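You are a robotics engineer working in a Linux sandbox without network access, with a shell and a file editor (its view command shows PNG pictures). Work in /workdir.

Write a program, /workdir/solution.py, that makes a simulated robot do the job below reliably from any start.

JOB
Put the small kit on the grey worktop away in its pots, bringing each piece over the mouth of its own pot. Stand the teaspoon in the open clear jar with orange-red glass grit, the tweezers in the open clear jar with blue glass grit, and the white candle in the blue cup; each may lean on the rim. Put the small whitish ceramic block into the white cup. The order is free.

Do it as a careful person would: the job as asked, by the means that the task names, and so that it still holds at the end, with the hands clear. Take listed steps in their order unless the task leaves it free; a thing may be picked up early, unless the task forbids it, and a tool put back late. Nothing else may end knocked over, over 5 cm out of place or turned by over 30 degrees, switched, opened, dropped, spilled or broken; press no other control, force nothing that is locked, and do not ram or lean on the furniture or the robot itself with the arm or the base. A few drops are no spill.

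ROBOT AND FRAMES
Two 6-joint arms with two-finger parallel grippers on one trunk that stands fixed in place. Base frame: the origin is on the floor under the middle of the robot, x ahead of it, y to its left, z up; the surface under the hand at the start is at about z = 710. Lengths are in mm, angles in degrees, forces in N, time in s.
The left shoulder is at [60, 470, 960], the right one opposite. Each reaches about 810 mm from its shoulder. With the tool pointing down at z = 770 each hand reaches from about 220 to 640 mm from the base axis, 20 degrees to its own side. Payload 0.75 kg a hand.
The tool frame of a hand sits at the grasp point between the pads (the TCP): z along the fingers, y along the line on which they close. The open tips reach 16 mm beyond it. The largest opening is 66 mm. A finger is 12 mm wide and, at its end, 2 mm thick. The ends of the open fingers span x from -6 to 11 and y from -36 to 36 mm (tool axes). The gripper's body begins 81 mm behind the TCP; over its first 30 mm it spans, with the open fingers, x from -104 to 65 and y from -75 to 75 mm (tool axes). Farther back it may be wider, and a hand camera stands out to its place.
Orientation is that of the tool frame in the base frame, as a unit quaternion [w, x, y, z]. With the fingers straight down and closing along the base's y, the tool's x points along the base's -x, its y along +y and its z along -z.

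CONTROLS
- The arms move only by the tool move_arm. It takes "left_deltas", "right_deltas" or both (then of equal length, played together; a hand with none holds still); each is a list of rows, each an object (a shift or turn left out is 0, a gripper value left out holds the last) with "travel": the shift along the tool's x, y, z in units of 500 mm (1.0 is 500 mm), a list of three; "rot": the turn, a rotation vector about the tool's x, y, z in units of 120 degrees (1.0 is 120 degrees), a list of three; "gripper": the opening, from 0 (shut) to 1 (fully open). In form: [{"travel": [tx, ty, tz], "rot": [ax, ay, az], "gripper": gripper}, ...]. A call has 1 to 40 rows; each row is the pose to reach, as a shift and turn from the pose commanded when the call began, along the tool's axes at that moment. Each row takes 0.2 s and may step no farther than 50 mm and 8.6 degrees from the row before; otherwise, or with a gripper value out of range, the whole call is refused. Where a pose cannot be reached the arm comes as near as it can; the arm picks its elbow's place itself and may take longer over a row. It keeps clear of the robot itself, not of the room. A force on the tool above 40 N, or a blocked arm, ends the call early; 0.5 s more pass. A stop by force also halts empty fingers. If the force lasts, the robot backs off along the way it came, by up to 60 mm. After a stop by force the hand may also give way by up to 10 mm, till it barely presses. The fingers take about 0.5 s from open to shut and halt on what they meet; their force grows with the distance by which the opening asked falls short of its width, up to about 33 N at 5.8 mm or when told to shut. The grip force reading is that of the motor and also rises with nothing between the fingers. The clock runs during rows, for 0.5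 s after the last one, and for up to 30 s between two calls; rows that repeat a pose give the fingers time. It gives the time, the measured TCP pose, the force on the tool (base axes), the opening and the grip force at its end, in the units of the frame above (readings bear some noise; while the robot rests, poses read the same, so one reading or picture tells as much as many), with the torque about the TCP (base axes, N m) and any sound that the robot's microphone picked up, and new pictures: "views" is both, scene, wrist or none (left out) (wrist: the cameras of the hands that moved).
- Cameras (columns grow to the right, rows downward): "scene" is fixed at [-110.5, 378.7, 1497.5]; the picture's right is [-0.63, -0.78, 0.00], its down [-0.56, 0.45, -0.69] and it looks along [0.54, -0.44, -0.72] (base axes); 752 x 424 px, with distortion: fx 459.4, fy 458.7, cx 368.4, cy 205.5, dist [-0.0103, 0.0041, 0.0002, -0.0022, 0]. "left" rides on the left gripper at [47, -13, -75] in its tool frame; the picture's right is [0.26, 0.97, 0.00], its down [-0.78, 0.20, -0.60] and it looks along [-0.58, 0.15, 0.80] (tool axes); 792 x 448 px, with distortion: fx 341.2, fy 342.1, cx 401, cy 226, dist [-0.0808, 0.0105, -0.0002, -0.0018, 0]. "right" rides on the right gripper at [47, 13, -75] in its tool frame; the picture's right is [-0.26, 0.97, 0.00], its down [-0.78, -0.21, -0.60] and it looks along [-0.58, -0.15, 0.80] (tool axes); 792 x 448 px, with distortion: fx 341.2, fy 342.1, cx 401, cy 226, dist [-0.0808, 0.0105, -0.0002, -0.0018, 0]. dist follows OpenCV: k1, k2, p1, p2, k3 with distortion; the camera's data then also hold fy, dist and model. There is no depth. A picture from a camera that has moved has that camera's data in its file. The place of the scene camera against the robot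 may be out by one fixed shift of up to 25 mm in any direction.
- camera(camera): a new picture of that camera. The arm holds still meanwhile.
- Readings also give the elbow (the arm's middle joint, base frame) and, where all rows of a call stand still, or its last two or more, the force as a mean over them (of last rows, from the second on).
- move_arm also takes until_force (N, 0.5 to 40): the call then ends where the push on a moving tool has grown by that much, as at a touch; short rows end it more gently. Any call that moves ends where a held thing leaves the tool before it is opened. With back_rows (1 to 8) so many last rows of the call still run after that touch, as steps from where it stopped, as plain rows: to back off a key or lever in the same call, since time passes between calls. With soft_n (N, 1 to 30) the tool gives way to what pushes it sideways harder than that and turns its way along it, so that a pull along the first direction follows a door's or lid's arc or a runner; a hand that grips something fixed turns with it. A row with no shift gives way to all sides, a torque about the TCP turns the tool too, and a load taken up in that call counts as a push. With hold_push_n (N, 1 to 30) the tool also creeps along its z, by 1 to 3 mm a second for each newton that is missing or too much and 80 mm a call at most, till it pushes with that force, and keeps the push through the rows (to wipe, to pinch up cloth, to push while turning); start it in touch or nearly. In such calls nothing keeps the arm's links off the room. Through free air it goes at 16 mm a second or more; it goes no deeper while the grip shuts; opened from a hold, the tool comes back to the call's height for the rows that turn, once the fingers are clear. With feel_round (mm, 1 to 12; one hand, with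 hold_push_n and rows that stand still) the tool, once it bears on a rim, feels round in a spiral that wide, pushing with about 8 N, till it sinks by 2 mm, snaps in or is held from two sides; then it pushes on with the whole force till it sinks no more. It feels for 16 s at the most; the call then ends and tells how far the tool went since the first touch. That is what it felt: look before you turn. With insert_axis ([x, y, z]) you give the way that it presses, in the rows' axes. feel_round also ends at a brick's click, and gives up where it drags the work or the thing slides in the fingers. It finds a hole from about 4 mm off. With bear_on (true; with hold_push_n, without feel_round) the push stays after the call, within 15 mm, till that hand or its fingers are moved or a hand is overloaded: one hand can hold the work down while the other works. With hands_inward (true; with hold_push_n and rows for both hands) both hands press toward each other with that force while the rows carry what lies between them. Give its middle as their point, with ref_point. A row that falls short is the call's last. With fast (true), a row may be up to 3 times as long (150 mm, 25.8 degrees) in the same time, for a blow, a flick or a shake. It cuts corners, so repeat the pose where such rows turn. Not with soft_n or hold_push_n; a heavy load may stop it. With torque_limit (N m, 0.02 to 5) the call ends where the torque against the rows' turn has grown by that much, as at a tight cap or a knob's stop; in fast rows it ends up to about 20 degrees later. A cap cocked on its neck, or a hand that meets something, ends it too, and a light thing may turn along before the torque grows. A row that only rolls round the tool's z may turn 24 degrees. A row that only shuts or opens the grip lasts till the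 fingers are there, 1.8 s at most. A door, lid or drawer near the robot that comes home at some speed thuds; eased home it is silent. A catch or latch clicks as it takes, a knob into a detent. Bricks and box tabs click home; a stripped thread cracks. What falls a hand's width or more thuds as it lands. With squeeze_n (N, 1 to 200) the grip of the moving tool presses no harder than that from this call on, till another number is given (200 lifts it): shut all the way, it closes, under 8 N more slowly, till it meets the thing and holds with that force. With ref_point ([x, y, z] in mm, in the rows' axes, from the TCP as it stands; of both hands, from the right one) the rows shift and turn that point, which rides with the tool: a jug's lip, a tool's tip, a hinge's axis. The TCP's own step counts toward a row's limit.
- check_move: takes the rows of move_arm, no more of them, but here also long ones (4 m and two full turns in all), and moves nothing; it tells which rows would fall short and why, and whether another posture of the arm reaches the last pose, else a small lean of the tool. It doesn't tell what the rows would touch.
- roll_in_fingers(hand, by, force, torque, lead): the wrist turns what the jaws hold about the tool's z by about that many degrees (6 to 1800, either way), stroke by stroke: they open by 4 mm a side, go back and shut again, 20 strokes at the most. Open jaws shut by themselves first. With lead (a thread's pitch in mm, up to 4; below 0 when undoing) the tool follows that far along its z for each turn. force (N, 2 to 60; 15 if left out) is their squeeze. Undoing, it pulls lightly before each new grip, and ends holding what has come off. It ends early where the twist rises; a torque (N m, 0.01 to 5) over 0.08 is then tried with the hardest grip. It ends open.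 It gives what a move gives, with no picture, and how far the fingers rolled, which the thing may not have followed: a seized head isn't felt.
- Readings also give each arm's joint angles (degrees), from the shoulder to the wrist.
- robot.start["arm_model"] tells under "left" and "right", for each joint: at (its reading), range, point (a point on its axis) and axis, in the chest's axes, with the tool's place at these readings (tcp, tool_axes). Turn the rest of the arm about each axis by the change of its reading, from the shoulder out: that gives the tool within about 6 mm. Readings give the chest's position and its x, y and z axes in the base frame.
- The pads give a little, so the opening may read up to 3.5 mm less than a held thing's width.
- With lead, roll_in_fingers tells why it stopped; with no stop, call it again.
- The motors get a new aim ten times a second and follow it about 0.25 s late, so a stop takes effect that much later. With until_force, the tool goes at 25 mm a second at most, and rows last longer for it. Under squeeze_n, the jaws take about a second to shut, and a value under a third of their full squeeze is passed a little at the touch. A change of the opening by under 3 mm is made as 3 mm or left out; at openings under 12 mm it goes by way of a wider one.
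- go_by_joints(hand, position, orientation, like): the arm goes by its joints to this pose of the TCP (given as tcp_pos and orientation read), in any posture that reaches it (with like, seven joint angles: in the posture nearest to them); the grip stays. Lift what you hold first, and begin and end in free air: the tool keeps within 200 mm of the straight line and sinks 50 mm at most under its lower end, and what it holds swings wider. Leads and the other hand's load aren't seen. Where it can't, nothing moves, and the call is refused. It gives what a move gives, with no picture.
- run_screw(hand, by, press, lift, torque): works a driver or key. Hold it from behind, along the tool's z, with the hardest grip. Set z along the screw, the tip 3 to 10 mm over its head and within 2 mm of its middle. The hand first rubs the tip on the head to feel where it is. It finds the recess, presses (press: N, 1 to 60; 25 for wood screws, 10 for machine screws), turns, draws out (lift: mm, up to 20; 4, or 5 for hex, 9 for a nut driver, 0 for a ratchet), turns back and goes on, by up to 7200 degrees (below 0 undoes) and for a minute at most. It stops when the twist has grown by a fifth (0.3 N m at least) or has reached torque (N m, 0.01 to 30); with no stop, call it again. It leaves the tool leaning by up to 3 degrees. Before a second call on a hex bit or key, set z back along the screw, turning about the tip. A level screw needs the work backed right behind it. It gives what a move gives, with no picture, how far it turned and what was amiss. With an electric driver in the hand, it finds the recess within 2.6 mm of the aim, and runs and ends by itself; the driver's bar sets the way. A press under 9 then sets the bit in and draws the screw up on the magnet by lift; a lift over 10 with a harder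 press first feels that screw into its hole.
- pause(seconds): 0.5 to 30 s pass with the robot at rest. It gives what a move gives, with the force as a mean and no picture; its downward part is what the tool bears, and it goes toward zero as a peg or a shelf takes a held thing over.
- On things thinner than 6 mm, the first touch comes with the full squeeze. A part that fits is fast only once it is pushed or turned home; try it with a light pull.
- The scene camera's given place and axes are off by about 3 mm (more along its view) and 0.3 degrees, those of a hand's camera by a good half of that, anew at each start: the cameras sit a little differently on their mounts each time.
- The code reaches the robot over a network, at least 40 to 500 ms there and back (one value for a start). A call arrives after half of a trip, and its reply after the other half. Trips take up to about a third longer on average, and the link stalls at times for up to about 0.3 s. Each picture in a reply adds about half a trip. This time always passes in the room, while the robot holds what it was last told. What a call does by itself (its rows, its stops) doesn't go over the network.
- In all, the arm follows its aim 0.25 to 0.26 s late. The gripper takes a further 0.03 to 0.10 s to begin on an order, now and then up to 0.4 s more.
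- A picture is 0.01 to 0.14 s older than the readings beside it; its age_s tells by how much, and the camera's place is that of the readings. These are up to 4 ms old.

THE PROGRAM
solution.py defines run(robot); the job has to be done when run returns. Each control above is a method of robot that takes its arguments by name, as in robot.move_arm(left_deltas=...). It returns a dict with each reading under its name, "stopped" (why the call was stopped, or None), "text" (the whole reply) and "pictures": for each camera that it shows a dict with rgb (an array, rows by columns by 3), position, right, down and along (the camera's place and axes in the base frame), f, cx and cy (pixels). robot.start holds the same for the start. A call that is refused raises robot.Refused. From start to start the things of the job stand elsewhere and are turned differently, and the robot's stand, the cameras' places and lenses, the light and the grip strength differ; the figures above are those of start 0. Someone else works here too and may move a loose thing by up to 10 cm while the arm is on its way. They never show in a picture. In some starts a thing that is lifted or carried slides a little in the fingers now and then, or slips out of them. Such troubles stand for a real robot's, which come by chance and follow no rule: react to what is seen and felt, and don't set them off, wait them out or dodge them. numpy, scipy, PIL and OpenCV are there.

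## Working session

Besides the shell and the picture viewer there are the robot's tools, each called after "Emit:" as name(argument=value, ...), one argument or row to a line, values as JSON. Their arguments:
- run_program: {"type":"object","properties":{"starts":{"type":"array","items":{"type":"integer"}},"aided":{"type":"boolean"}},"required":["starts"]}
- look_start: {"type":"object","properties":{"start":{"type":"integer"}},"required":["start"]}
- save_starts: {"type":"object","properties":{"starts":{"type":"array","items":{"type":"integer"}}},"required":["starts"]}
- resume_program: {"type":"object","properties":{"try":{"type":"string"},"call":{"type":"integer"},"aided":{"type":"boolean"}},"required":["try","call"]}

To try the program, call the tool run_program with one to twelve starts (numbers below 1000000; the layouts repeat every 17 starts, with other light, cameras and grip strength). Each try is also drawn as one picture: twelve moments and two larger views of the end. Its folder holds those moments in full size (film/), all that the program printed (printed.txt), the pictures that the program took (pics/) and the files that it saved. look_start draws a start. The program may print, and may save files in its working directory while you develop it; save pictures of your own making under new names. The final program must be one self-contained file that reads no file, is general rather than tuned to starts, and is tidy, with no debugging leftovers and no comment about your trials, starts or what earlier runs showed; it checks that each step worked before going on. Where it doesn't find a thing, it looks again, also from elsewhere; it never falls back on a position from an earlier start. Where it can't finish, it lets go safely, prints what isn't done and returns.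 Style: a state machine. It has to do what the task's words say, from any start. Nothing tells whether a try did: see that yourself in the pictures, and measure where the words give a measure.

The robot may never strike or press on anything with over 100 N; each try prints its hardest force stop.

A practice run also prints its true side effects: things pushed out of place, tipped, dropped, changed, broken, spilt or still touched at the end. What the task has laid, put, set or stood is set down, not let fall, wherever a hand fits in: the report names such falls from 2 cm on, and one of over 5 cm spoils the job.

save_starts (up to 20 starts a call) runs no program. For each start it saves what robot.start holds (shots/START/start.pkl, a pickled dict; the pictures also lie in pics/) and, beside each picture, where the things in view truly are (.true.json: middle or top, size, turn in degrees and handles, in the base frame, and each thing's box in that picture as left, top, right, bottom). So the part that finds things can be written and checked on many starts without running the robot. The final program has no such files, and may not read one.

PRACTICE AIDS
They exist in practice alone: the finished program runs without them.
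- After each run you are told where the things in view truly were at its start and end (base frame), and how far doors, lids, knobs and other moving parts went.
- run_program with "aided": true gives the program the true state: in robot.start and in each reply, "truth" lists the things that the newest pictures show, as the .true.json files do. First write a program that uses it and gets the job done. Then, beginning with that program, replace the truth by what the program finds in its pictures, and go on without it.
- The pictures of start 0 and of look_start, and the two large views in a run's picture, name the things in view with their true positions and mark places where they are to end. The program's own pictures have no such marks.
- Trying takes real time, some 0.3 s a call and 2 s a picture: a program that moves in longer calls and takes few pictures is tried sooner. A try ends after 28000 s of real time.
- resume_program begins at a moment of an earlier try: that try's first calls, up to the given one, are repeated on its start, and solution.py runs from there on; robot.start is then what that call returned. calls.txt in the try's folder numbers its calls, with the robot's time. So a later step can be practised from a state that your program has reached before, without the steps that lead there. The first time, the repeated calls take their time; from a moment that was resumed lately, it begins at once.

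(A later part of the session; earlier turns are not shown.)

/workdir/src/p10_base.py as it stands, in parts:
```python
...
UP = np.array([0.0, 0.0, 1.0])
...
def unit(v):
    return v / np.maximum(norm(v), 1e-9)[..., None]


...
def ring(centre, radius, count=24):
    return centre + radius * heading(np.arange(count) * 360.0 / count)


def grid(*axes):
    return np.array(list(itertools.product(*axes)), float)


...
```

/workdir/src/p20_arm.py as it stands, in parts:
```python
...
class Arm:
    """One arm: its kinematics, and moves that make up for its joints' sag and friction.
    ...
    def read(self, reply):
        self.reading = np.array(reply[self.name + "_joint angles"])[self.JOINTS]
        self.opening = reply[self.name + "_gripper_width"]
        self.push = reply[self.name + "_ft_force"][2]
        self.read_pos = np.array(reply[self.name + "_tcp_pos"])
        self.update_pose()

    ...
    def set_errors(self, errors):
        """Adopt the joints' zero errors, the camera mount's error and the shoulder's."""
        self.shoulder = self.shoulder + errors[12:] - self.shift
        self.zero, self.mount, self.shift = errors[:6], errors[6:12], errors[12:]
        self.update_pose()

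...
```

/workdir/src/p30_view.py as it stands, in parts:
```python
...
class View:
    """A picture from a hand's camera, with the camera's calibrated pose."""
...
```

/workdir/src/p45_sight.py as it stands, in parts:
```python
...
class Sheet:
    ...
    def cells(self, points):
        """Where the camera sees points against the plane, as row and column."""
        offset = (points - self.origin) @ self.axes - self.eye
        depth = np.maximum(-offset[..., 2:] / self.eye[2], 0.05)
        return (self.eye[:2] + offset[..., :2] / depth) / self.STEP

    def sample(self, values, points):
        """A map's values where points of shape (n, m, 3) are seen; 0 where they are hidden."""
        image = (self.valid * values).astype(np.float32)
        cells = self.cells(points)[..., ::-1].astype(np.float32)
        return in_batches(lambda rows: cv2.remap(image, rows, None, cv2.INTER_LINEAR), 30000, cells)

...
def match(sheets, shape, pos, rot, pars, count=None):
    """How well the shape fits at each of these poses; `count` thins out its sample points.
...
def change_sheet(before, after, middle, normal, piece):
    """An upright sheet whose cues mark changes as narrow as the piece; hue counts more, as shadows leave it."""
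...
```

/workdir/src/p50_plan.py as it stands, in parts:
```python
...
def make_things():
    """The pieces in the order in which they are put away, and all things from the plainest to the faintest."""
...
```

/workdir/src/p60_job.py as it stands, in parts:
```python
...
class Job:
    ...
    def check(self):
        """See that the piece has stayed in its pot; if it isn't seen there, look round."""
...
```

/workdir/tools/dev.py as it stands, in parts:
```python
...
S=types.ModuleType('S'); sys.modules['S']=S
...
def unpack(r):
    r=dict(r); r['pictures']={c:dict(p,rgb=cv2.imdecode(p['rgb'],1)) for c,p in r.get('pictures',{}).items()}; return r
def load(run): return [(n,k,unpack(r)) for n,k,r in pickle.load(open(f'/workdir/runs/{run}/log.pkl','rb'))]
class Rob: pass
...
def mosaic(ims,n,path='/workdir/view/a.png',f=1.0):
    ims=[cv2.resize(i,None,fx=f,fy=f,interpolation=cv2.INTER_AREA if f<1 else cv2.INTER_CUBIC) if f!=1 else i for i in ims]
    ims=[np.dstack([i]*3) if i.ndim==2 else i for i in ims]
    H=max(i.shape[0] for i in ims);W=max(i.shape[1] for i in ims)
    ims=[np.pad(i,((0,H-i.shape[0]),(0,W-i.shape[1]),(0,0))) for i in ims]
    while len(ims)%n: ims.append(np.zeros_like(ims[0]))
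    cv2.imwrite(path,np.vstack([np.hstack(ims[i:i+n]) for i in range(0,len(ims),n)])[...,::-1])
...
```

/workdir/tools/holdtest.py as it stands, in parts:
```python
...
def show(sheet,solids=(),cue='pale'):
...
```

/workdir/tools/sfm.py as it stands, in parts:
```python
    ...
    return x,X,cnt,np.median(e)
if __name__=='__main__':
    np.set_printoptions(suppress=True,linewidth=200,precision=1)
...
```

View /workdir/view/c1043.png

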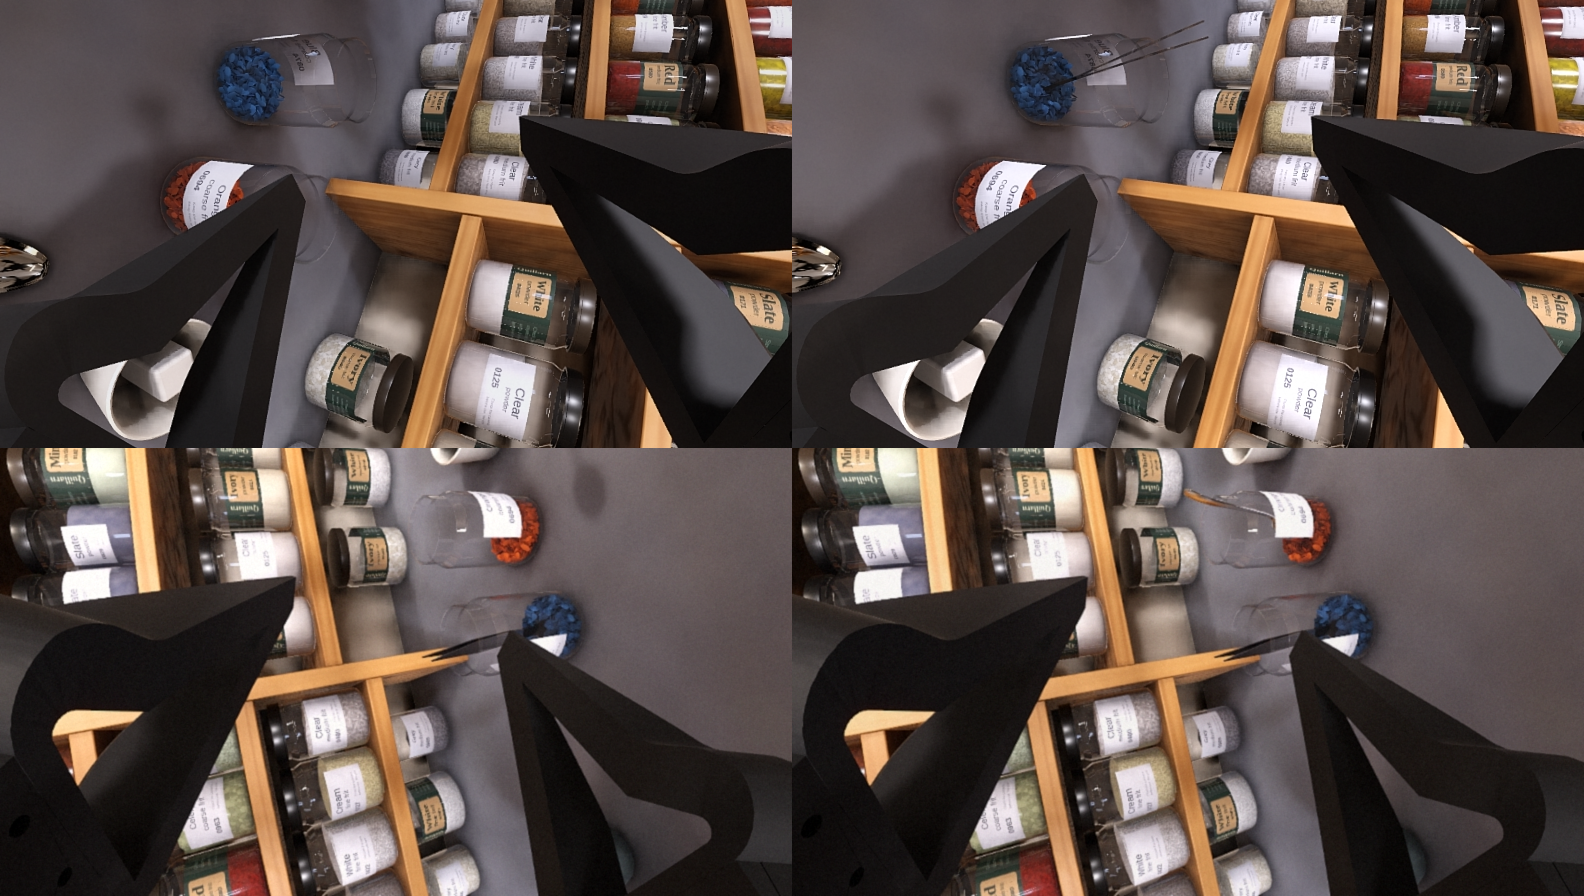

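```bash
cd /workdir && export OMP_NUM_THREADS=1 && cat tools/mkhold.py | head -40; sed -n 1,60p src/p30_view.py
```

```text
import sys; sys.path.insert(0,'/workdir/tools')
from holdtest import *
C=pickle.load(open('/tmp/hold.pkl','rb')); C=[c for c in C if c['run'] not in sys.argv[1:]]
for run in sys.argv[1:]:
    cache={}
    for c in cases(run):
        if c.truth is None and c.kind!='pot' or c.piece.name=='block' and c.kind=='hold': continue
        f=lambda v:cache.setdefault(v.i,{k:getattr(v,k) for k in('rgb','free','pos','rot','focal','centre','dist','i')})
        C.append(dict(kind=c.kind,i=c.i,name=c.piece.name,grip=c.grip,before=f(c.before),after=f(c.after),pos=c.pos,rot=c.rot,truth=c.truth,run=run,pot=c.piece.pot.pos.copy()))
pickle.dump(C,open('/tmp/hold.pkl','wb')); print(len(C))
# ------------------------------------------------------------------ pictures

class View:
    """A picture from a hand's camera, with the camera's calibrated pose."""

    def __init__(self, arm, picture):
        self.arm, self.reading, self.opening = arm, arm.reading, arm.opening
        self.partner_reading, self.partner_opening = arm.partner.reading, arm.partner.opening
        self.rgb = np.ascontiguousarray(picture["rgb"])
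        self.focal = np.array([picture["f"], picture.get("fy", picture["f"])])
        self.centre = np.array([picture["cx"], picture["cy"]])
        self.dist = np.array(picture.get("dist", np.zeros(5)), float)
        pos, rot = arm.pose_at(arm.reading)
        axes = np.array([picture["right"], picture["down"], picture["along"]]).T
        self.tool_pos = (np.array(picture["position"]) + arm.shift - pos) @ rot
        self.tool_rot = rot.T @ Rotation.from_matrix(axes).as_matrix()
        self.pos, self.rot = self.pose_for(arm.zero, arm.mount, arm.shift)
        self.mask_robot()

    def mask_robot(self):
        """Mark as not free what the hand's own fingers and the other arm cover."""
        self.free = np.ones(self.rgb.shape[:2], np.uint8)
        for part in finger_parts(self.opening):
            self.blot((part - self.tool_pos) @ self.tool_rot - self.arm.mount[3:])
        partner = self.arm.partner
        for part in arm_parts(partner, self.partner_reading + partner.zero, self.partner_opening):
            self.blot((part - self.pos) @ self.rot)

    def blot(self, local):
        local = local[local[:, 2] > 0]
        if len(local):
            hull = cv2.convexHull(np.round(self.pixels(local)).astype(np.int32))
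            cv2.fillConvexPoly(self.free, hull, 0)
            cv2.polylines(self.free, [hull], True, 0, 14)

    def pose_for(self, zero, mount, shift):
        """The camera's pose, given the errors of the joints' zeros, its mount and the shoulder."""
        pos, rot = self.arm.pose_at(self.reading + zero)
        return (pos + shift - self.arm.shift + rot @ (self.tool_pos + self.tool_rot @ mount[3:]),
                rot @ self.tool_rot @ turn_matrix(mount[:3]))

    def pixels(self, local):
        """Where points given in the camera's frame fall in the picture."""
        xy = local[..., :2] / np.maximum(local[..., 2:], 1e-3)
        xy = xy / np.maximum(norm(xy) / 3, 1)[..., None]
        x, y = xy[..., 0], xy[..., 1]
        k1, k2, p1, p2, k3 = self.dist
        r2 = x * x + y * y
        gain = 1 + r2 * (k1 + r2 * (k2 + r2 * k3))
        bent = np.stack([x * gain + 2 * p1 * x * y + p2 * (r2 + 2 * x * x),
                         y * gain + p1 * (r2 + 2 * y * y) + 2 * p2 * x * y], -1)
        return bent * self.focal + self.centre

    def normalised(self, pixels):
        """Undistorted image coordinates of pixels, as points one unit before the camera."""
        flat = ((np.asarray(pixels, float) - self.centre) / self.focal).reshape(-1, 1, 2)
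        xy = cv2.undistortPoints(flat, np.eye(3), self.dist).reshape(-1, 2)
        return np.c_[xy, np.ones(len(xy))]
```

```bash
cd /workdir && export OMP_NUM_THREADS=1 && cat > tools/mkcheck.py <<'E'
import sys,re; sys.path.insert(0,'/workdir/tools')
from dev import *
F='/workdir/bak/check.pkl'
C=pickle.load(open(F,'rb')) if os.path.exists(F) else []
C=[c for c in C if c['run'] not in sys.argv[1:]]
P={p.name:p for p in S.make_things()[0]}
for run in sys.argv[1:]:
    log=pickle.load(open(f'/workdir/runs/{run}/log.pkl','rb'))
    rob=Rob(); rob.start=log[0][2]; arms=[S.Arm(rob,h) for h in('left','right')]; arms[0].partner,arms[1].partner=arms[1],arms[0]
    for a,e in zip(arms,pickle.load(open(f'/workdir/runs/{run}/extra.pkl','rb'))['cal'][0]): a.set_errors(e)
    def view(i):
        while not log[i][2]['pictures']: i-=1
        r=unpack(log[i][2])
        for a in arms: a.read(r)
        a=[a for a in arms if a.name in r['pictures']][0]
        v=S.View(a,r['pictures'][a.name])
        d={k:getattr(v,k) for k in('pos','rot','focal','centre','dist')}
        d['rgb']=log[i][2]['pictures'][a.name]['rgb']; d['free']=cv2.imencode('.png',v.free)[1]
        return d
    pots={}; form=0
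    for line in open(f'/workdir/runs/{run}/notes.txt'):
        m=re.match(r'\[(\d+)\] (.*)',line)
        if not m: continue
        i,t=int(m[1]),m[2]
        f=re.match(r'find ([a-z\- ]+?) (\d) \[(.*?)\]',t)
        if f:
            pots[f[1]]=np.array(f[3].split(),float)
            if f[1]=='block': form=int(f[2])
        if t.startswith('STATE CARRY'): name=t.split()[2]; first=i
        if t.startswith('check '):
            C.append(dict(run=run,i=i,name=name,form=form,old=float(t.split()[1]),truth=t,pot=np.r_[pots[P[name].pot.name][:2],710],before=view(first),after=view(i)))
    del log
pickle.dump(C,open(F,'wb')); print(len(C))
E
ls runs/014_start11 runs/016_start21 runs/018_start20 | grep -c extra; python tools/mkcheck.py 016_start21 018_start20 027_start1028 027_start1033 032_start1033 036_start1024 036_start1025 036_start1029 036_start1043 2>&1 | tail -3; ls -la bak/check.pkl
```

```text
3
35
-rw-r--r-- 1 agent agent 35925758 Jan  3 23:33 bak/check.pkl
```

```bash
cd /workdir && export OMP_NUM_THREADS=1 && cat > tools/checktest.py <<'E'
import sys; sys.path.insert(0,'/workdir/tools')
from dev import *
from S import *
def mk(d):
    v=S.View.__new__(S.View); vars(v).update(d); v.rgb=cv2.imdecode(d['rgb'],1); v.free=cv2.imdecode(d['free'],0); return v
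C=pickle.load(open('/workdir/bak/check.pkl','rb'))
def score(before,after,piece,show=None):
    pot=piece.pot
    foot=pot.pos+pot.floor*UP
    sheet=change_sheet(before,after,foot+piece.span/2*UP,unit((after.pos-foot)*[1,1,0]),piece)
    low,high=grid(*[np.arange(-pot.mouth,pot.mouth,1.5)]*2).T[...,None]
    heights=np.linspace(0.55,0.95,24)*piece.span if not piece.standing else piece.span+np.linspace(-10,10,24)
    sides=low+(high-low)*heights/(pot.height-pot.floor)
    lines=foot+heights[:,None]*UP+sides[...,None]*sheet.axes[:,0]
    s=sheet.sample(sheet.cues['pale'],lines).mean(1)
    if show is not None:
        im=np.dstack([(sheet.cues['pale']*sheet.valid*255).astype(np.uint8)]*3); im[~sheet.valid]=(60,0,0)
        c=sheet.cells(lines[s.argmax()]).round().astype(int)
        for k in (0,-1): cv2.circle(im,(int(c[k,1]),int(c[k,0])),2,(0,255,0),1)
        im=np.ascontiguousarray(np.rot90(im)[60:220,55:175]); cv2.putText(im,'%.2f'%s.max(),(2,12),0,0.4,(255,255,0)); show.append(im)
    return s.max()
if __name__=='__main__':
  ims=[]
  for c in sorted(C,key=lambda c:c['name']):
    p={p.name:p for p in S.make_things()[0]}[c['name']]
    if p.name=='block': vars(p).update(p.forms[c['form']])
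    b,a=mk(c['before']),mk(c['after']); p.pot.pos=c['pot']
    s=score(b,a,p,ims); across=np.cross(UP,unit((a.pos-c['pot'])*[1,1,0])); neg=[]
    for d in (-150,-110,110,150):
        p.pot.pos=c['pot']+d*across; neg.append(score(b,a,p))
    print(c['run'][4:],c['name'],c['form'] if p.name=='block' else '','old %.2f new %.2f'%(c['old'],s),'neg',' '.join('%.2f'%n for n in neg))
  mosaic(ims,9,f=1.4)
E
python tools/checktest.py 2>&1 | tail -40
```

```text
start21 block 0 old 0.96 new 1.00 neg 0.00 0.00 1.00 1.00
start20 block 0 old 0.57 new 0.99 neg 0.10 0.00 0.99 0.07
start1028 block 0 old 0.37 new 0.85 neg 0.09 0.05 0.56 0.02
start1033 block 0 old 0.83 new 1.00 neg 0.40 0.62 0.00 0.00
start1033 block 0 old 0.92 new 0.98 neg 0.00 0.02 0.36 0.01
start1024 block 0 old 0.83 new 1.00 neg 0.00 0.00 1.00 1.00
start1025 block 0 old 0.36 new 0.70 neg 0.43 0.86 0.00 0.00
start1043 block 0 old 0.45 new 0.97 neg 0.02 0.04 0.01 0.17
start21 candle  old 0.52 new 1.00 neg 0.38 0.43 0.00 0.00
start20 candle  old 0.53 new 1.00 neg 0.10 0.24 0.40 0.46
start1028 candle  old 0.50 new 1.00 neg 0.45 0.45 0.15 0.17
start1033 candle  old 0.51 new 1.00 neg 0.57 0.58 0.19 0.01
start1033 candle  old 0.48 new 1.00 neg 0.57 0.59 0.05 0.00
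start1024 candle  old 0.52 new 1.00 neg 0.40 0.45 0.04 0.00
start1025 candle  old 0.55 new 1.00 neg 0.37 0.35 0.50 1.00
start1029 candle  old 0.54 new 1.00 neg 0.41 0.46 0.26 0.00
start1043 candle  old 0.47 new 1.00 neg 0.08 0.20 0.09 0.22
start21 teaspoon  old 0.43 new 0.92 neg 0.10 0.41 0.14 0.29
start20 teaspoon  old 0.45 new 0.79 neg 0.15 0.01 0.39 0.72
start1028 teaspoon  old 0.54 new 0.91 neg 0.00 0.01 0.08 0.08
start1033 teaspoon  old 0.50 new 0.66 neg 0.02 0.02 0.21 0.19
start1033 teaspoon  old 0.53 new 0.73 neg 0.18 0.08 0.15 0.44
start1024 teaspoon  old 0.46 new 0.71 neg 0.00 0.00 0.14 0.21
start1025 teaspoon  old 0.48 new 0.72 neg 0.03 0.35 0.42 0.15
start1029 teaspoon  old 0.45 new 0.91 neg 0.00 0.44 0.58 0.44
start1043 teaspoon  old 0.32 new 0.97 neg 0.76 0.78 0.00 0.00
start21 tweezers  old 0.57 new 0.96 neg 0.04 0.09 0.00 0.01
start20 tweezers  old 0.63 new 0.94 neg 0.36 0.16 0.07 0.29
start1028 tweezers  old 0.57 new 0.84 neg 0.00 0.00 0.10 0.07
start1033 tweezers  old 0.52 new 0.88 neg 0.00 0.22 0.59 0.17
start1033 tweezers  old 0.59 new 0.90 neg 0.00 0.12 0.14 0.17
start1024 tweezers  old 0.61 new 0.96 neg 0.01 0.07 0.00 0.01
start1025 tweezers  old 0.58 new 0.84 neg 0.10 0.07 0.32 0.26
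start1029 tweezers  old 0.72 new 1.00 neg 0.30 0.10 0.00 0.00
start1043 tweezers  old 0.38 new 0.84 neg 0.00 0.00 0.10 0.13
```

View /workdir/view/a.png

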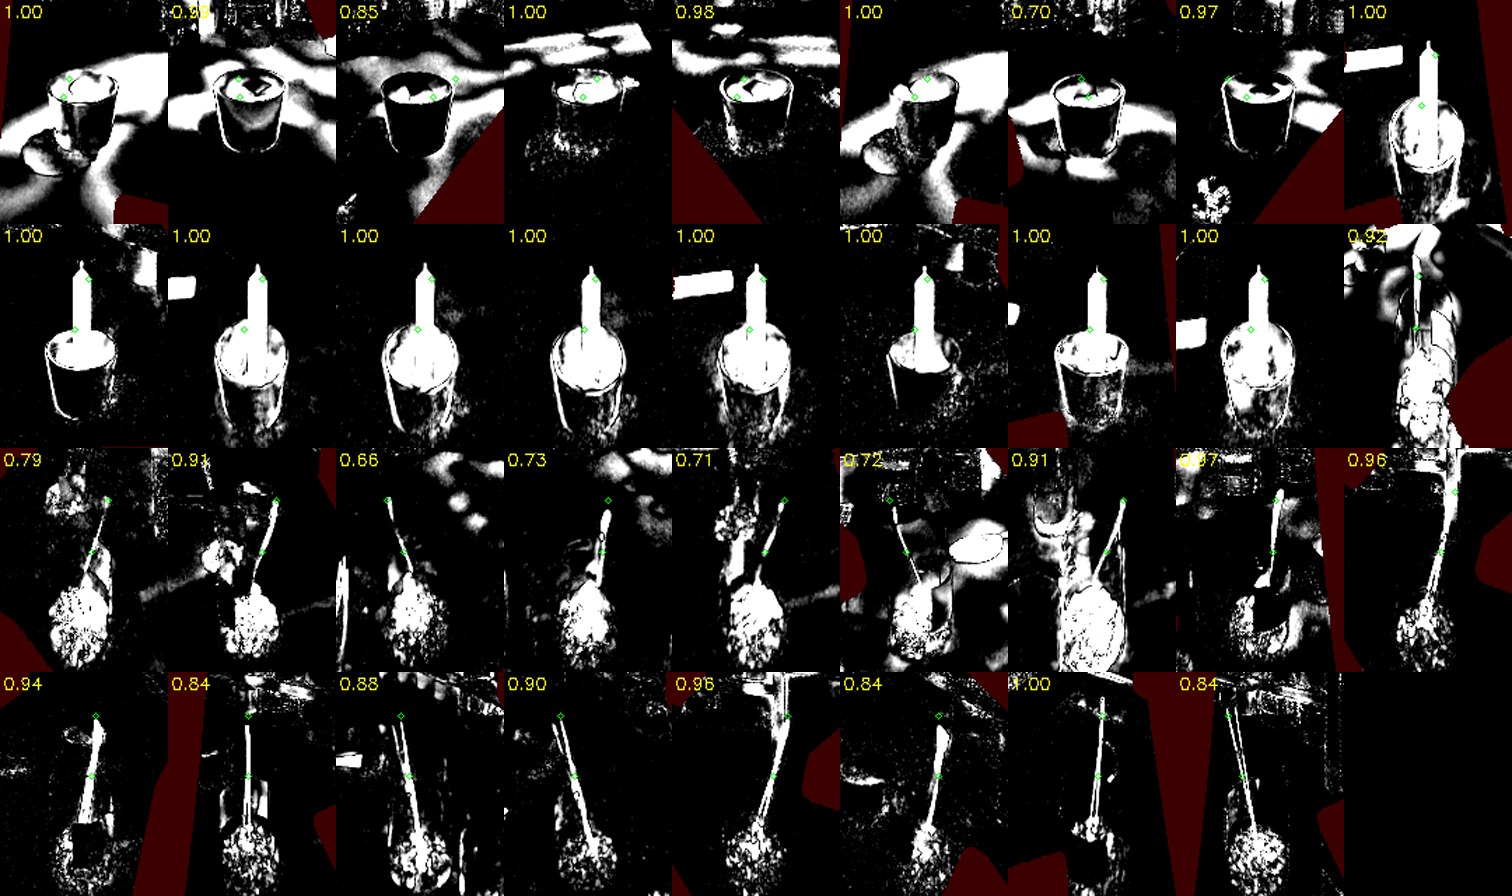

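```bash
cd /workdir && export OMP_NUM_THREADS=1 && cat > /tmp/b.py <<'E'
import sys; sys.path.insert(0,'/workdir/tools')
from checktest import *
def sc(before,after,piece):
    pot=piece.pot
    foot=pot.pos+pot.floor*UP
    sheet=change_sheet(before,after,foot+piece.span/2*UP,unit((after.pos-foot)*[1,1,0]),piece)
    if piece.standing:
        o=[]
        for z,r in ((pot.height,pot.mouth-6),(pot.height,20)):
            disc=np.array([ring(pot.pos+z*UP,k) for k in np.linspace(4,r,6)])
            o.append(sheet.sample(sheet.cues['pale'],disc).mean())
        return o
    o=[]
    for lo,hi,fl in ((0.6,0.92,16),(0.55,0.9,16)):
        low,high=grid(*[np.arange(-pot.mouth,pot.mouth,1.5)]*2).T[...,None]
        heights=np.linspace(lo,hi,24)*piece.span
        sides=low+(high-low)*heights/(pot.height-pot.floor)
        l,m,r=(sheet.sample(sheet.cues['pale'],foot+heights[:,None]*UP+(sides[...,None]+d)*sheet.axes[:,0]).mean(1) for d in (-fl,0,fl))
        o.append((m-np.maximum(l,r)).max())
    return o
for c in sorted(C,key=lambda c:c['name']):
    p={p.name:p for p in S.make_things()[0]}[c['name']]
    b,a=mk(c['before']),mk(c['after']); p.pot.pos=c['pot']
    s=sc(b,a,p); across=np.cross(UP,unit((a.pos-c['pot'])*[1,1,0])); neg=[]
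    for d in (-150,-110,110,150):
        p.pot.pos=c['pot']+d*across; neg.append(sc(b,a,p))
    print('%10s %9s'%(c['run'][4:],c['name']),'old %.2f'%c['old'],' | '.join('new %.2f neg '%s[k]+' '.join('%.2f'%n[k] for n in neg) for k in (0,1)))
E
python /tmp/b.py 2>&1 | tail -40
```

```text
   start21     block old 0.96 new 0.93 neg 0.00 0.00 0.88 0.28 | new 0.94 neg 0.00 0.00 0.86 0.27
   start20     block old 0.57 new 0.46 neg 0.01 0.00 0.49 0.00 | new 0.39 neg 0.01 0.00 0.51 0.00
 start1028     block old 0.37 new 0.23 neg 0.00 0.02 0.10 0.00 | new 0.16 neg 0.00 0.02 0.07 0.00
 start1033     block old 0.83 new 0.85 neg 0.16 0.24 0.00 0.00 | new 0.88 neg 0.15 0.26 0.00 0.00
 start1033     block old 0.92 new 0.69 neg 0.00 0.00 0.02 0.00 | new 0.69 neg 0.00 0.00 0.01 0.00
 start1024     block old 0.83 new 0.84 neg 0.00 0.00 0.86 0.27 | new 0.89 neg 0.00 0.00 0.84 0.25
 start1025     block old 0.36 new 0.42 neg 0.01 0.45 0.00 0.00 | new 0.41 neg 0.00 0.56 0.00 0.00
 start1043     block old 0.45 new 0.32 neg 0.00 0.00 0.01 0.00 | new 0.24 neg 0.00 0.01 0.00 0.00
   start21    candle old 0.52 new 1.00 neg 0.28 0.29 0.00 0.00 | new 0.88 neg 0.27 0.25 0.00 0.00
   start20    candle old 0.53 new 1.00 neg 0.01 0.12 0.28 0.32 | new 1.00 neg 0.10 0.22 0.21 0.26
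 start1028    candle old 0.50 new 0.99 neg 0.11 0.12 0.10 0.12 | new 0.85 neg 0.10 0.09 0.10 0.12
 start1033    candle old 0.51 new 0.98 neg 0.13 0.05 0.01 0.01 | new 0.93 neg 0.04 0.05 0.01 0.01
 start1033    candle old 0.48 new 0.98 neg 0.16 0.06 0.01 0.00 | new 0.92 neg 0.07 0.04 0.01 0.00
 start1024    candle old 0.52 new 0.99 neg 0.25 0.22 0.00 0.00 | new 0.88 neg 0.23 0.21 0.01 0.00
 start1025    candle old 0.55 new 1.00 neg 0.43 0.38 0.48 0.86 | new 1.00 neg 0.37 0.29 0.51 0.86
 start1029    candle old 0.54 new 1.00 neg 0.13 0.10 0.00 0.00 | new 1.00 neg 0.08 0.06 0.00 0.00
 start1043    candle old 0.47 new 0.99 neg 0.10 0.10 0.08 0.22 | new 0.87 neg 0.09 0.12 0.06 0.19
   start21  teaspoon old 0.43 new 0.71 neg 0.09 0.40 0.13 0.25 | new 0.69 neg 0.05 0.34 0.14 0.19
   start20  teaspoon old 0.45 new 0.69 neg 0.14 0.00 0.14 0.53 | new 0.67 neg 0.12 0.00 0.12 0.51
 start1028  teaspoon old 0.54 new 0.93 neg 0.00 0.00 0.04 0.07 | new 0.91 neg 0.00 0.00 0.05 0.09
 start1033  teaspoon old 0.50 new 0.64 neg 0.02 0.02 0.11 0.19 | new 0.66 neg 0.02 0.02 0.07 0.12
 start1033  teaspoon old 0.53 new 0.74 neg 0.22 0.08 0.07 0.54 | new 0.77 neg 0.19 0.06 0.06 0.50
 start1024  teaspoon old 0.46 new 0.71 neg 0.00 0.00 0.10 0.18 | new 0.72 neg 0.00 0.00 0.09 0.15
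 start1025  teaspoon old 0.48 new 0.70 neg 0.00 0.31 0.03 0.14 | new 0.74 neg 0.00 0.24 0.01 0.13
 start1029  teaspoon old 0.45 new 0.99 neg 0.00 0.47 0.52 0.11 | new 0.91 neg 0.00 0.50 0.42 0.10
 start1043  teaspoon old 0.32 new 0.82 neg 0.63 0.67 0.00 0.00 | new 0.81 neg 0.66 0.77 0.00 0.00
   start21  tweezers old 0.57 new 0.95 neg 0.02 0.02 0.00 0.00 | new 0.96 neg 0.01 0.06 0.00 0.00
   start20  tweezers old 0.63 new 0.97 neg 0.14 0.01 0.03 0.12 | new 0.97 neg 0.15 0.08 0.03 0.12
 start1028  tweezers old 0.57 new 0.88 neg 0.00 0.00 0.08 0.08 | new 0.94 neg 0.00 0.00 0.10 0.07
 start1033  tweezers old 0.52 new 0.94 neg 0.00 0.11 0.59 0.11 | new 0.98 neg 0.00 0.05 0.63 0.11
 start1033  tweezers old 0.59 new 0.94 neg 0.00 0.14 0.13 0.11 | new 0.96 neg 0.00 0.12 0.13 0.08
 start1024  tweezers old 0.61 new 0.96 neg 0.01 0.01 0.00 0.01 | new 0.99 neg 0.01 0.06 0.00 0.00
 start1025  tweezers old 0.58 new 0.89 neg 0.04 0.04 0.18 0.14 | new 0.95 neg 0.10 0.06 0.19 0.18
 start1029  tweezers old 0.72 new 0.98 neg 0.07 0.00 0.00 0.00 | new 0.96 neg 0.05 0.03 0.00 0.00
 start1043  tweezers old 0.38 new 0.83 neg 0.00 0.00 0.07 0.10 | new 0.83 neg 0.00 0.00 0.05 0.10
```

```bash
cd /workdir && export OMP_NUM_THREADS=1 && cat > /tmp/a.py <<'E'
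import pickle,numpy as np
L=pickle.load(open('/workdir/runs/036_start1029/log.pkl','rb'))
for i in range(231,292):
    n,k,r=L[i]
    T=[(t['name'][:4],[int(x) for x in t.get('centre',t.get('top'))]) for t in r.get('truth') or [] if t['name'] in('tall kiln post','mixing cup','jar use orange') and t.get('centre',t.get('top'))[1]<100]
    print(i,n[:2],k.get('hand') or [x[0] for x in k if 'delt' in x],np.round(r['right_tcp_pos']).astype(int),np.round(r['left_tcp_pos']).astype(int),T)
E
python /tmp/a.py | cut -c1-200; awk -F'[][]' '$2>=233 && $2<=290' runs/036_start1029/notes.txt | cut -c1-140
```

```text
231 mo ['r'] [ 374 -200  739] [ 287  346 1105] [('jar ', [448, -32, 714]), ('tall', [374, -192, 723]), ('mixi', [365, -91, 743])]
232 mo ['r'] [ 375 -200  739] [ 287  346 1105] [('jar ', [448, -32, 714]), ('tall', [374, -191, 723]), ('mixi', [365, -91, 743])]
233 mo ['r'] [ 376 -200  828] [ 287  346 1105] [('jar ', [448, -32, 714]), ('tall', [375, -191, 813]), ('mixi', [365, -91, 743])]
234 mo ['l'] [ 376 -200  828] [ 287  346 1106] [('jar ', [448, -32, 714]), ('tall', [375, -191, 813]), ('mixi', [365, -91, 743])]
235 go left [ 376 -200  828] [ 252  139 1026] [('jar ', [448, -32, 714]), ('tall', [375, -191, 813]), ('mixi', [365, -91, 743])]
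236 go left [ 376 -200  828] [196  34 981] [('jar ', [448, -32, 714]), ('tall', [375, -191, 813]), ('mixi', [365, -91, 743])]
237 go left [ 376 -200  828] [184  94 906] [('jar ', [448, -32, 714]), ('tall', [375, -191, 813]), ('mixi', [365, -91, 743])]
238 mo ['l'] [ 376 -200  828] [185  94 905] [('jar ', [448, -32, 714]), ('tall', [375, -191, 813]), ('mixi', [365, -91, 743])]
239 mo ['l'] [ 376 -200  828] [185  94 905] [('jar ', [448, -32, 714]), ('tall', [375, -191, 813]), ('mixi', [365, -91, 743])]
240 go left [ 376 -200  828] [254 110 916] [('jar ', [448, -32, 714]), ('tall', [375, -191, 813]), ('mixi', [365, -91, 743])]
241 go left [ 376 -200  828] [296 173 888] [('jar ', [448, -32, 714]), ('tall', [375, -191, 813]), ('mixi', [365, -91, 743])]
242 mo ['l'] [ 376 -200  828] [296 174 888] [('jar ', [448, -32, 714]), ('tall', [375, -191, 813]), ('mixi', [365, -91, 743])]
243 go right [369 -95 823] [296 174 888] [('jar ', [448, -32, 714]), ('tall', [367, -86, 807]), ('mixi', [365, -91, 743])]
244 mo ['l'] [370 -95 823] [296 174 888] [('jar ', [448, -32, 714]), ('tall', [367, -85, 807]), ('mixi', [365, -91, 743])]
245 mo ['r'] [369 -93 811] [296 174 888] [('jar ', [448, -32, 714]), ('tall', [367, -83, 795]), ('mixi', [366, -90, 742])]
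246 mo ['l'] [369 -93 811] [296 174 888] [('jar ', [448, -32, 714]), ('tall', [367, -83, 795]), ('mixi', [366, -90, 742])]
247 mo ['r'] [377 -85 798] [296 174 888] [('jar ', [448, -32, 714]), ('tall', [374, -75, 795]), ('mixi', [372, -85, 744])]
248 mo ['l'] [378 -85 798] [296 174 888] [('jar ', [448, -32, 714]), ('tall', [375, -75, 795]), ('mixi', [372, -85, 744])]
249 mo ['r'] [378 -86 838] [296 174 888] [('jar ', [448, -32, 714]), ('tall', [375, -77, 835]), ('mixi', [382, -84, 742])]
250 go right [ 370 -220  983] [296 174 888] [('jar ', [448, -32, 714]), ('tall', [368, -212, 979]), ('mixi', [382, -84, 742])]
251 go right [ 290 -348 1104] [296 174 888] [('jar ', [448, -32, 714]), ('tall', [288, -342, 1097]), ('mixi', [382, -84, 742])]
252 mo ['l'] [ 290 -348 1104] [296 174 888] [('jar ', [448, -32, 714]), ('tall', [288, -342, 1097]), ('mixi', [382, -84, 742])]
253 go left [ 290 -348 1104] [297 172 889] [('jar ', [448, -32, 714]), ('tall', [288, -342, 1097]), ('mixi', [382, -84, 742])]
254 mo ['l'] [ 290 -348 1104] [296 170 889] [('jar ', [448, -32, 714]), ('tall', [288, -342, 1097]), ('mixi', [382, -84, 742])]
255 mo ['l'] [ 290 -348 1104] [296 170 889] [('jar ', [448, -32, 714]), ('tall', [288, -342, 1097]), ('mixi', [382, -84, 742])]
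256 go left [ 290 -348 1104] [305 145 888] [('jar ', [448, -32, 714]), ('tall', [288, -342, 1097]), ('mixi', [382, -84, 742])]
257 go left [ 290 -348 1104] [307 120 885] [('jar ', [448, -32, 714]), ('tall', [288, -342, 1097]), ('mixi', [382, -84, 742])]
258 go left [ 290 -348 1104] [306  97 880] [('jar ', [448, -32, 714]), ('tall', [288, -342, 1097]), ('mixi', [382, -84, 742])]
259 mo ['l'] [ 290 -348 1104] [306  97 880] [('jar ', [448, -32, 714]), ('tall', [288, -342, 1097]), ('mixi', [382, -84, 742])]
260 go right [ 367 -223  978] [306  97 880] [('jar ', [448, -32, 714]), ('tall', [365, -215, 972]), ('mixi', [382, -84, 742])]
261 go right [369 -95 823] [306  97 880] [('jar ', [448, -32, 714]), ('tall', [366, -85, 818]), ('mixi', [382, -84, 742])]
262 mo ['l'] [370 -94 823] [306  97 880] [('jar ', [448, -32, 714]), ('tall', [367, -84, 818]), ('mixi', [382, -84, 742])]
263 mo ['r'] [369 -96 805] [306  97 880] [('jar ', [448, -32, 714]), ('tall', [366, -86, 800]), ('mixi', [382, -84, 742])]
264 mo ['l'] [369 -96 805] [306  97 880] [('jar ', [448, -32, 714]), ('tall', [366, -86, 800]), ('mixi', [382, -84, 742])]
265 mo ['r'] [369 -95 779] [306  97 880] [('jar ', [455, -29, 714]), ('tall', [364, -87, 776]), ('mixi', [389, -71, 742])]
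266 mo ['l'] [370 -95 779] [306  97 880] [('jar ', [456, -29, 714]), ('tall', [365, -86, 776]), ('mixi', [389, -70, 742])]
267 mo ['r'] [369 -94 839] [306  97 880] [('jar ', [456, -29, 714]), ('tall', [364, -86, 837]), ('mixi', [387, -70, 742])]
268 go right [ 365 -223  985] [306  97 880] [('jar ', [456, -29, 714]), ('tall', [360, -215, 981]), ('mixi', [387, -70, 742])]
269 go right [ 290 -348 1104] [306  97 880] [('jar ', [456, -29, 714]), ('tall', [286, -342, 1099]), ('mixi', [387, -70, 742])]
270 mo ['l'] [ 290 -348 1104] [306  97 880] [('jar ', [456, -29, 714]), ('tall', [286, -342, 1099]), ('mixi', [387, -70, 742])]
271 go left [ 290 -348 1104] [303  98 878] [('jar ', [456, -29, 714]), ('tall', [286, -342, 1099]), ('mixi', [387, -70, 742])]
272 mo ['l'] [ 290 -348 1104] [303  98 878] [('jar ', [456, -29, 714]), ('tall', [286, -342, 1099]), ('mixi', [387, -70, 742])]
273 go right [ 367 -223  979] [303  98 878] [('jar ', [456, -29, 714]), ('tall', [363, -216, 972]), ('mixi', [387, -70, 742])]
274 go right [370 -95 824] [303  98 878] [('jar ', [456, -29, 714]), ('tall', [366, -86, 813]), ('mixi', [387, -70, 742])]
275 mo ['l'] [370 -94 824] [303  98 878] [('jar ', [456, -29, 714]), ('tall', [366, -84, 813]), ('mixi', [387, -70, 742])]
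276 mo ['r'] [368 -97 804] [303  98 878] [('jar ', [456, -29, 714]), ('tall', [364, -88, 794]), ('mixi', [387, -70, 742])]
277 mo ['l'] [368 -97 804] [303  98 878] [('jar ', [456, -29, 714]), ('tall', [364, -88, 794]), ('mixi', [387, -70, 742])]
278 mo ['r'] [368 -96 771] [303  98 878] [('jar ', [467, -21, 714]), ('tall', [364, -87, 761]), ('mixi', [404, -54, 742])]
279 mo ['l'] [368 -96 771] [303  98 878] [('jar ', [467, -21, 714]), ('tall', [364, -87, 761]), ('mixi', [404, -54, 742])]
280 mo ['r'] [368 -97 830] [303  98 878] [('jar ', [467, -21, 714]), ('tall', [364, -88, 821]), ('mixi', [404, -54, 742])]
281 go right [ 365 -224  981] [303  98 878] [('jar ', [467, -21, 714]), ('tall', [361, -217, 970]), ('mixi', [404, -54, 742])]
282 go right [ 290 -347 1104] [303  98 878] [('jar ', [467, -21, 714]), ('tall', [285, -342, 1092]), ('mixi', [404, -54, 742])]
283 mo ['l'] [ 289 -348 1104] [303  98 878] [('jar ', [467, -21, 714]), ('tall', [284, -342, 1092]), ('mixi', [404, -54, 742])]
284 go left [ 289 -348 1104] [307  97 881] [('jar ', [467, -21, 714]), ('tall', [284, -342, 1092]), ('mixi', [404, -54, 742])]
285 mo ['l'] [ 289 -348 1104] [307  97 881] [('jar ', [467, -21, 714]), ('tall', [284, -342, 1092]), ('mixi', [404, -54, 742])]
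286 mo ['l'] [ 289 -348 1104] [307  97 881] [('jar ', [467, -21, 714]), ('tall', [284, -342, 1092]), ('mixi', [404, -54, 742])]
287 go left [ 289 -348 1104] [268  54 905] [('jar ', [467, -21, 714]), ('tall', [284, -342, 1092]), ('mixi', [404, -54, 742])]
288 go left [ 289 -348 1104] [183  41 944] [('jar ', [467, -21, 714]), ('tall', [284, -342, 1092]), ('mixi', [404, -54, 742])]
289 mo ['l'] [ 289 -348 1104] [183  41 944] [('jar ', [467, -21, 714]), ('tall', [284, -342, 1092]), ('mixi', [404, -54, 742])]
290 go left [ 289 -348 1104] [ 303  192 1004] [('jar ', [467, -21, 714]), ('tall', [284, -342, 1092]), ('mixi', [404, -54, 742])]
291 go left [ 289 -348 1104] [ 288  344 1107] [('jar ', [467, -21, 714]), ('tall', [284, -342, 1092]), ('mixi', [404, -54, 742])]
[233] STATE WATCH block
[233] placing 21.87 [50.8 38.  79.3 -0.  62.7 20.8]
[238] recheck white cup ('watch', 0) [2.  0.5 0. ] 0.42 1.00 0.46 DOUBT
[238] STATE WATCH block
[238] placing 21.87 [50.8 38.  79.3 -0.  62.7 20.8]
[242] recheck white cup ('watch', 1) [0.9 2.3 0. ] 0.31 1.00 0.45 
[242] STATE CARRY block
[244] unmoved 2891 0.98
[244] STATE LOWER block
[246] unmoved 2891 0.85
[248] unmoved 2702 -0.18
[251] STATE WATCH block
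[251] placing 21.26 [50.8 38.  79.3 -0.  62.7 10.8]
[254] recheck white cup ('watch', 0) [10.   1.5  0. ] 0.30 1.00 0.55 DOUBT
[254] STATE WATCH block
[254] placing 21.26 [50.8 38.  79.3 -0.  62.7 10.8]
[259] recheck white cup ('watch', 1) [6.5 5.5 0. ] 0.43 1.00 0.42 
[259] STATE CARRY block
[262] unmoved 3716 1.06
[262] STATE LOWER block
[264] unmoved 3499 1.02
[266] unmoved 2950 -0.09
[269] STATE WATCH block
[269] placing 21.26 [50.8 38.  79.3 -0.  62.7 10.8]
[272] recheck white cup ('watch', 0) [ 3.5 -0.5  0. ] 0.32 1.00 0.49 DOUBT
[272] STATE CARRY block
[275] unmoved 3702 1.06
[275] STATE LOWER block
[277] unmoved 3490 1.03
[279] unmoved 2751 -0.16
[282] STATE WATCH block
[282] placing 21.26 [50.8 38.  79.3 -0.  62.7 10.8]
[285] recheck white cup ('watch', 0) [1.7 1.5 0. ] -0.01 1.00 0.81 DOUBT
[285] STATE WATCH block
[285] placing 21.26 [50.8 38.  79.3 -0.  62.7 10.8]
[289] recheck white cup ('watch', 1) [7.  3.5 0. ] 0.13 0.98 0.75 DOUBT
[289] find white cup 0 [414.4 -49.2   0. ] [-0.5  8.   1.2]
[289] STATE WATCH block
[289] placing -inf [50.1 48.6 59.1  0.  72.3 50.1]
[289] TROUBLE the block can't be brought to the white cup
[289] STATE RECOVER block
[289] STATE LAY block
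```

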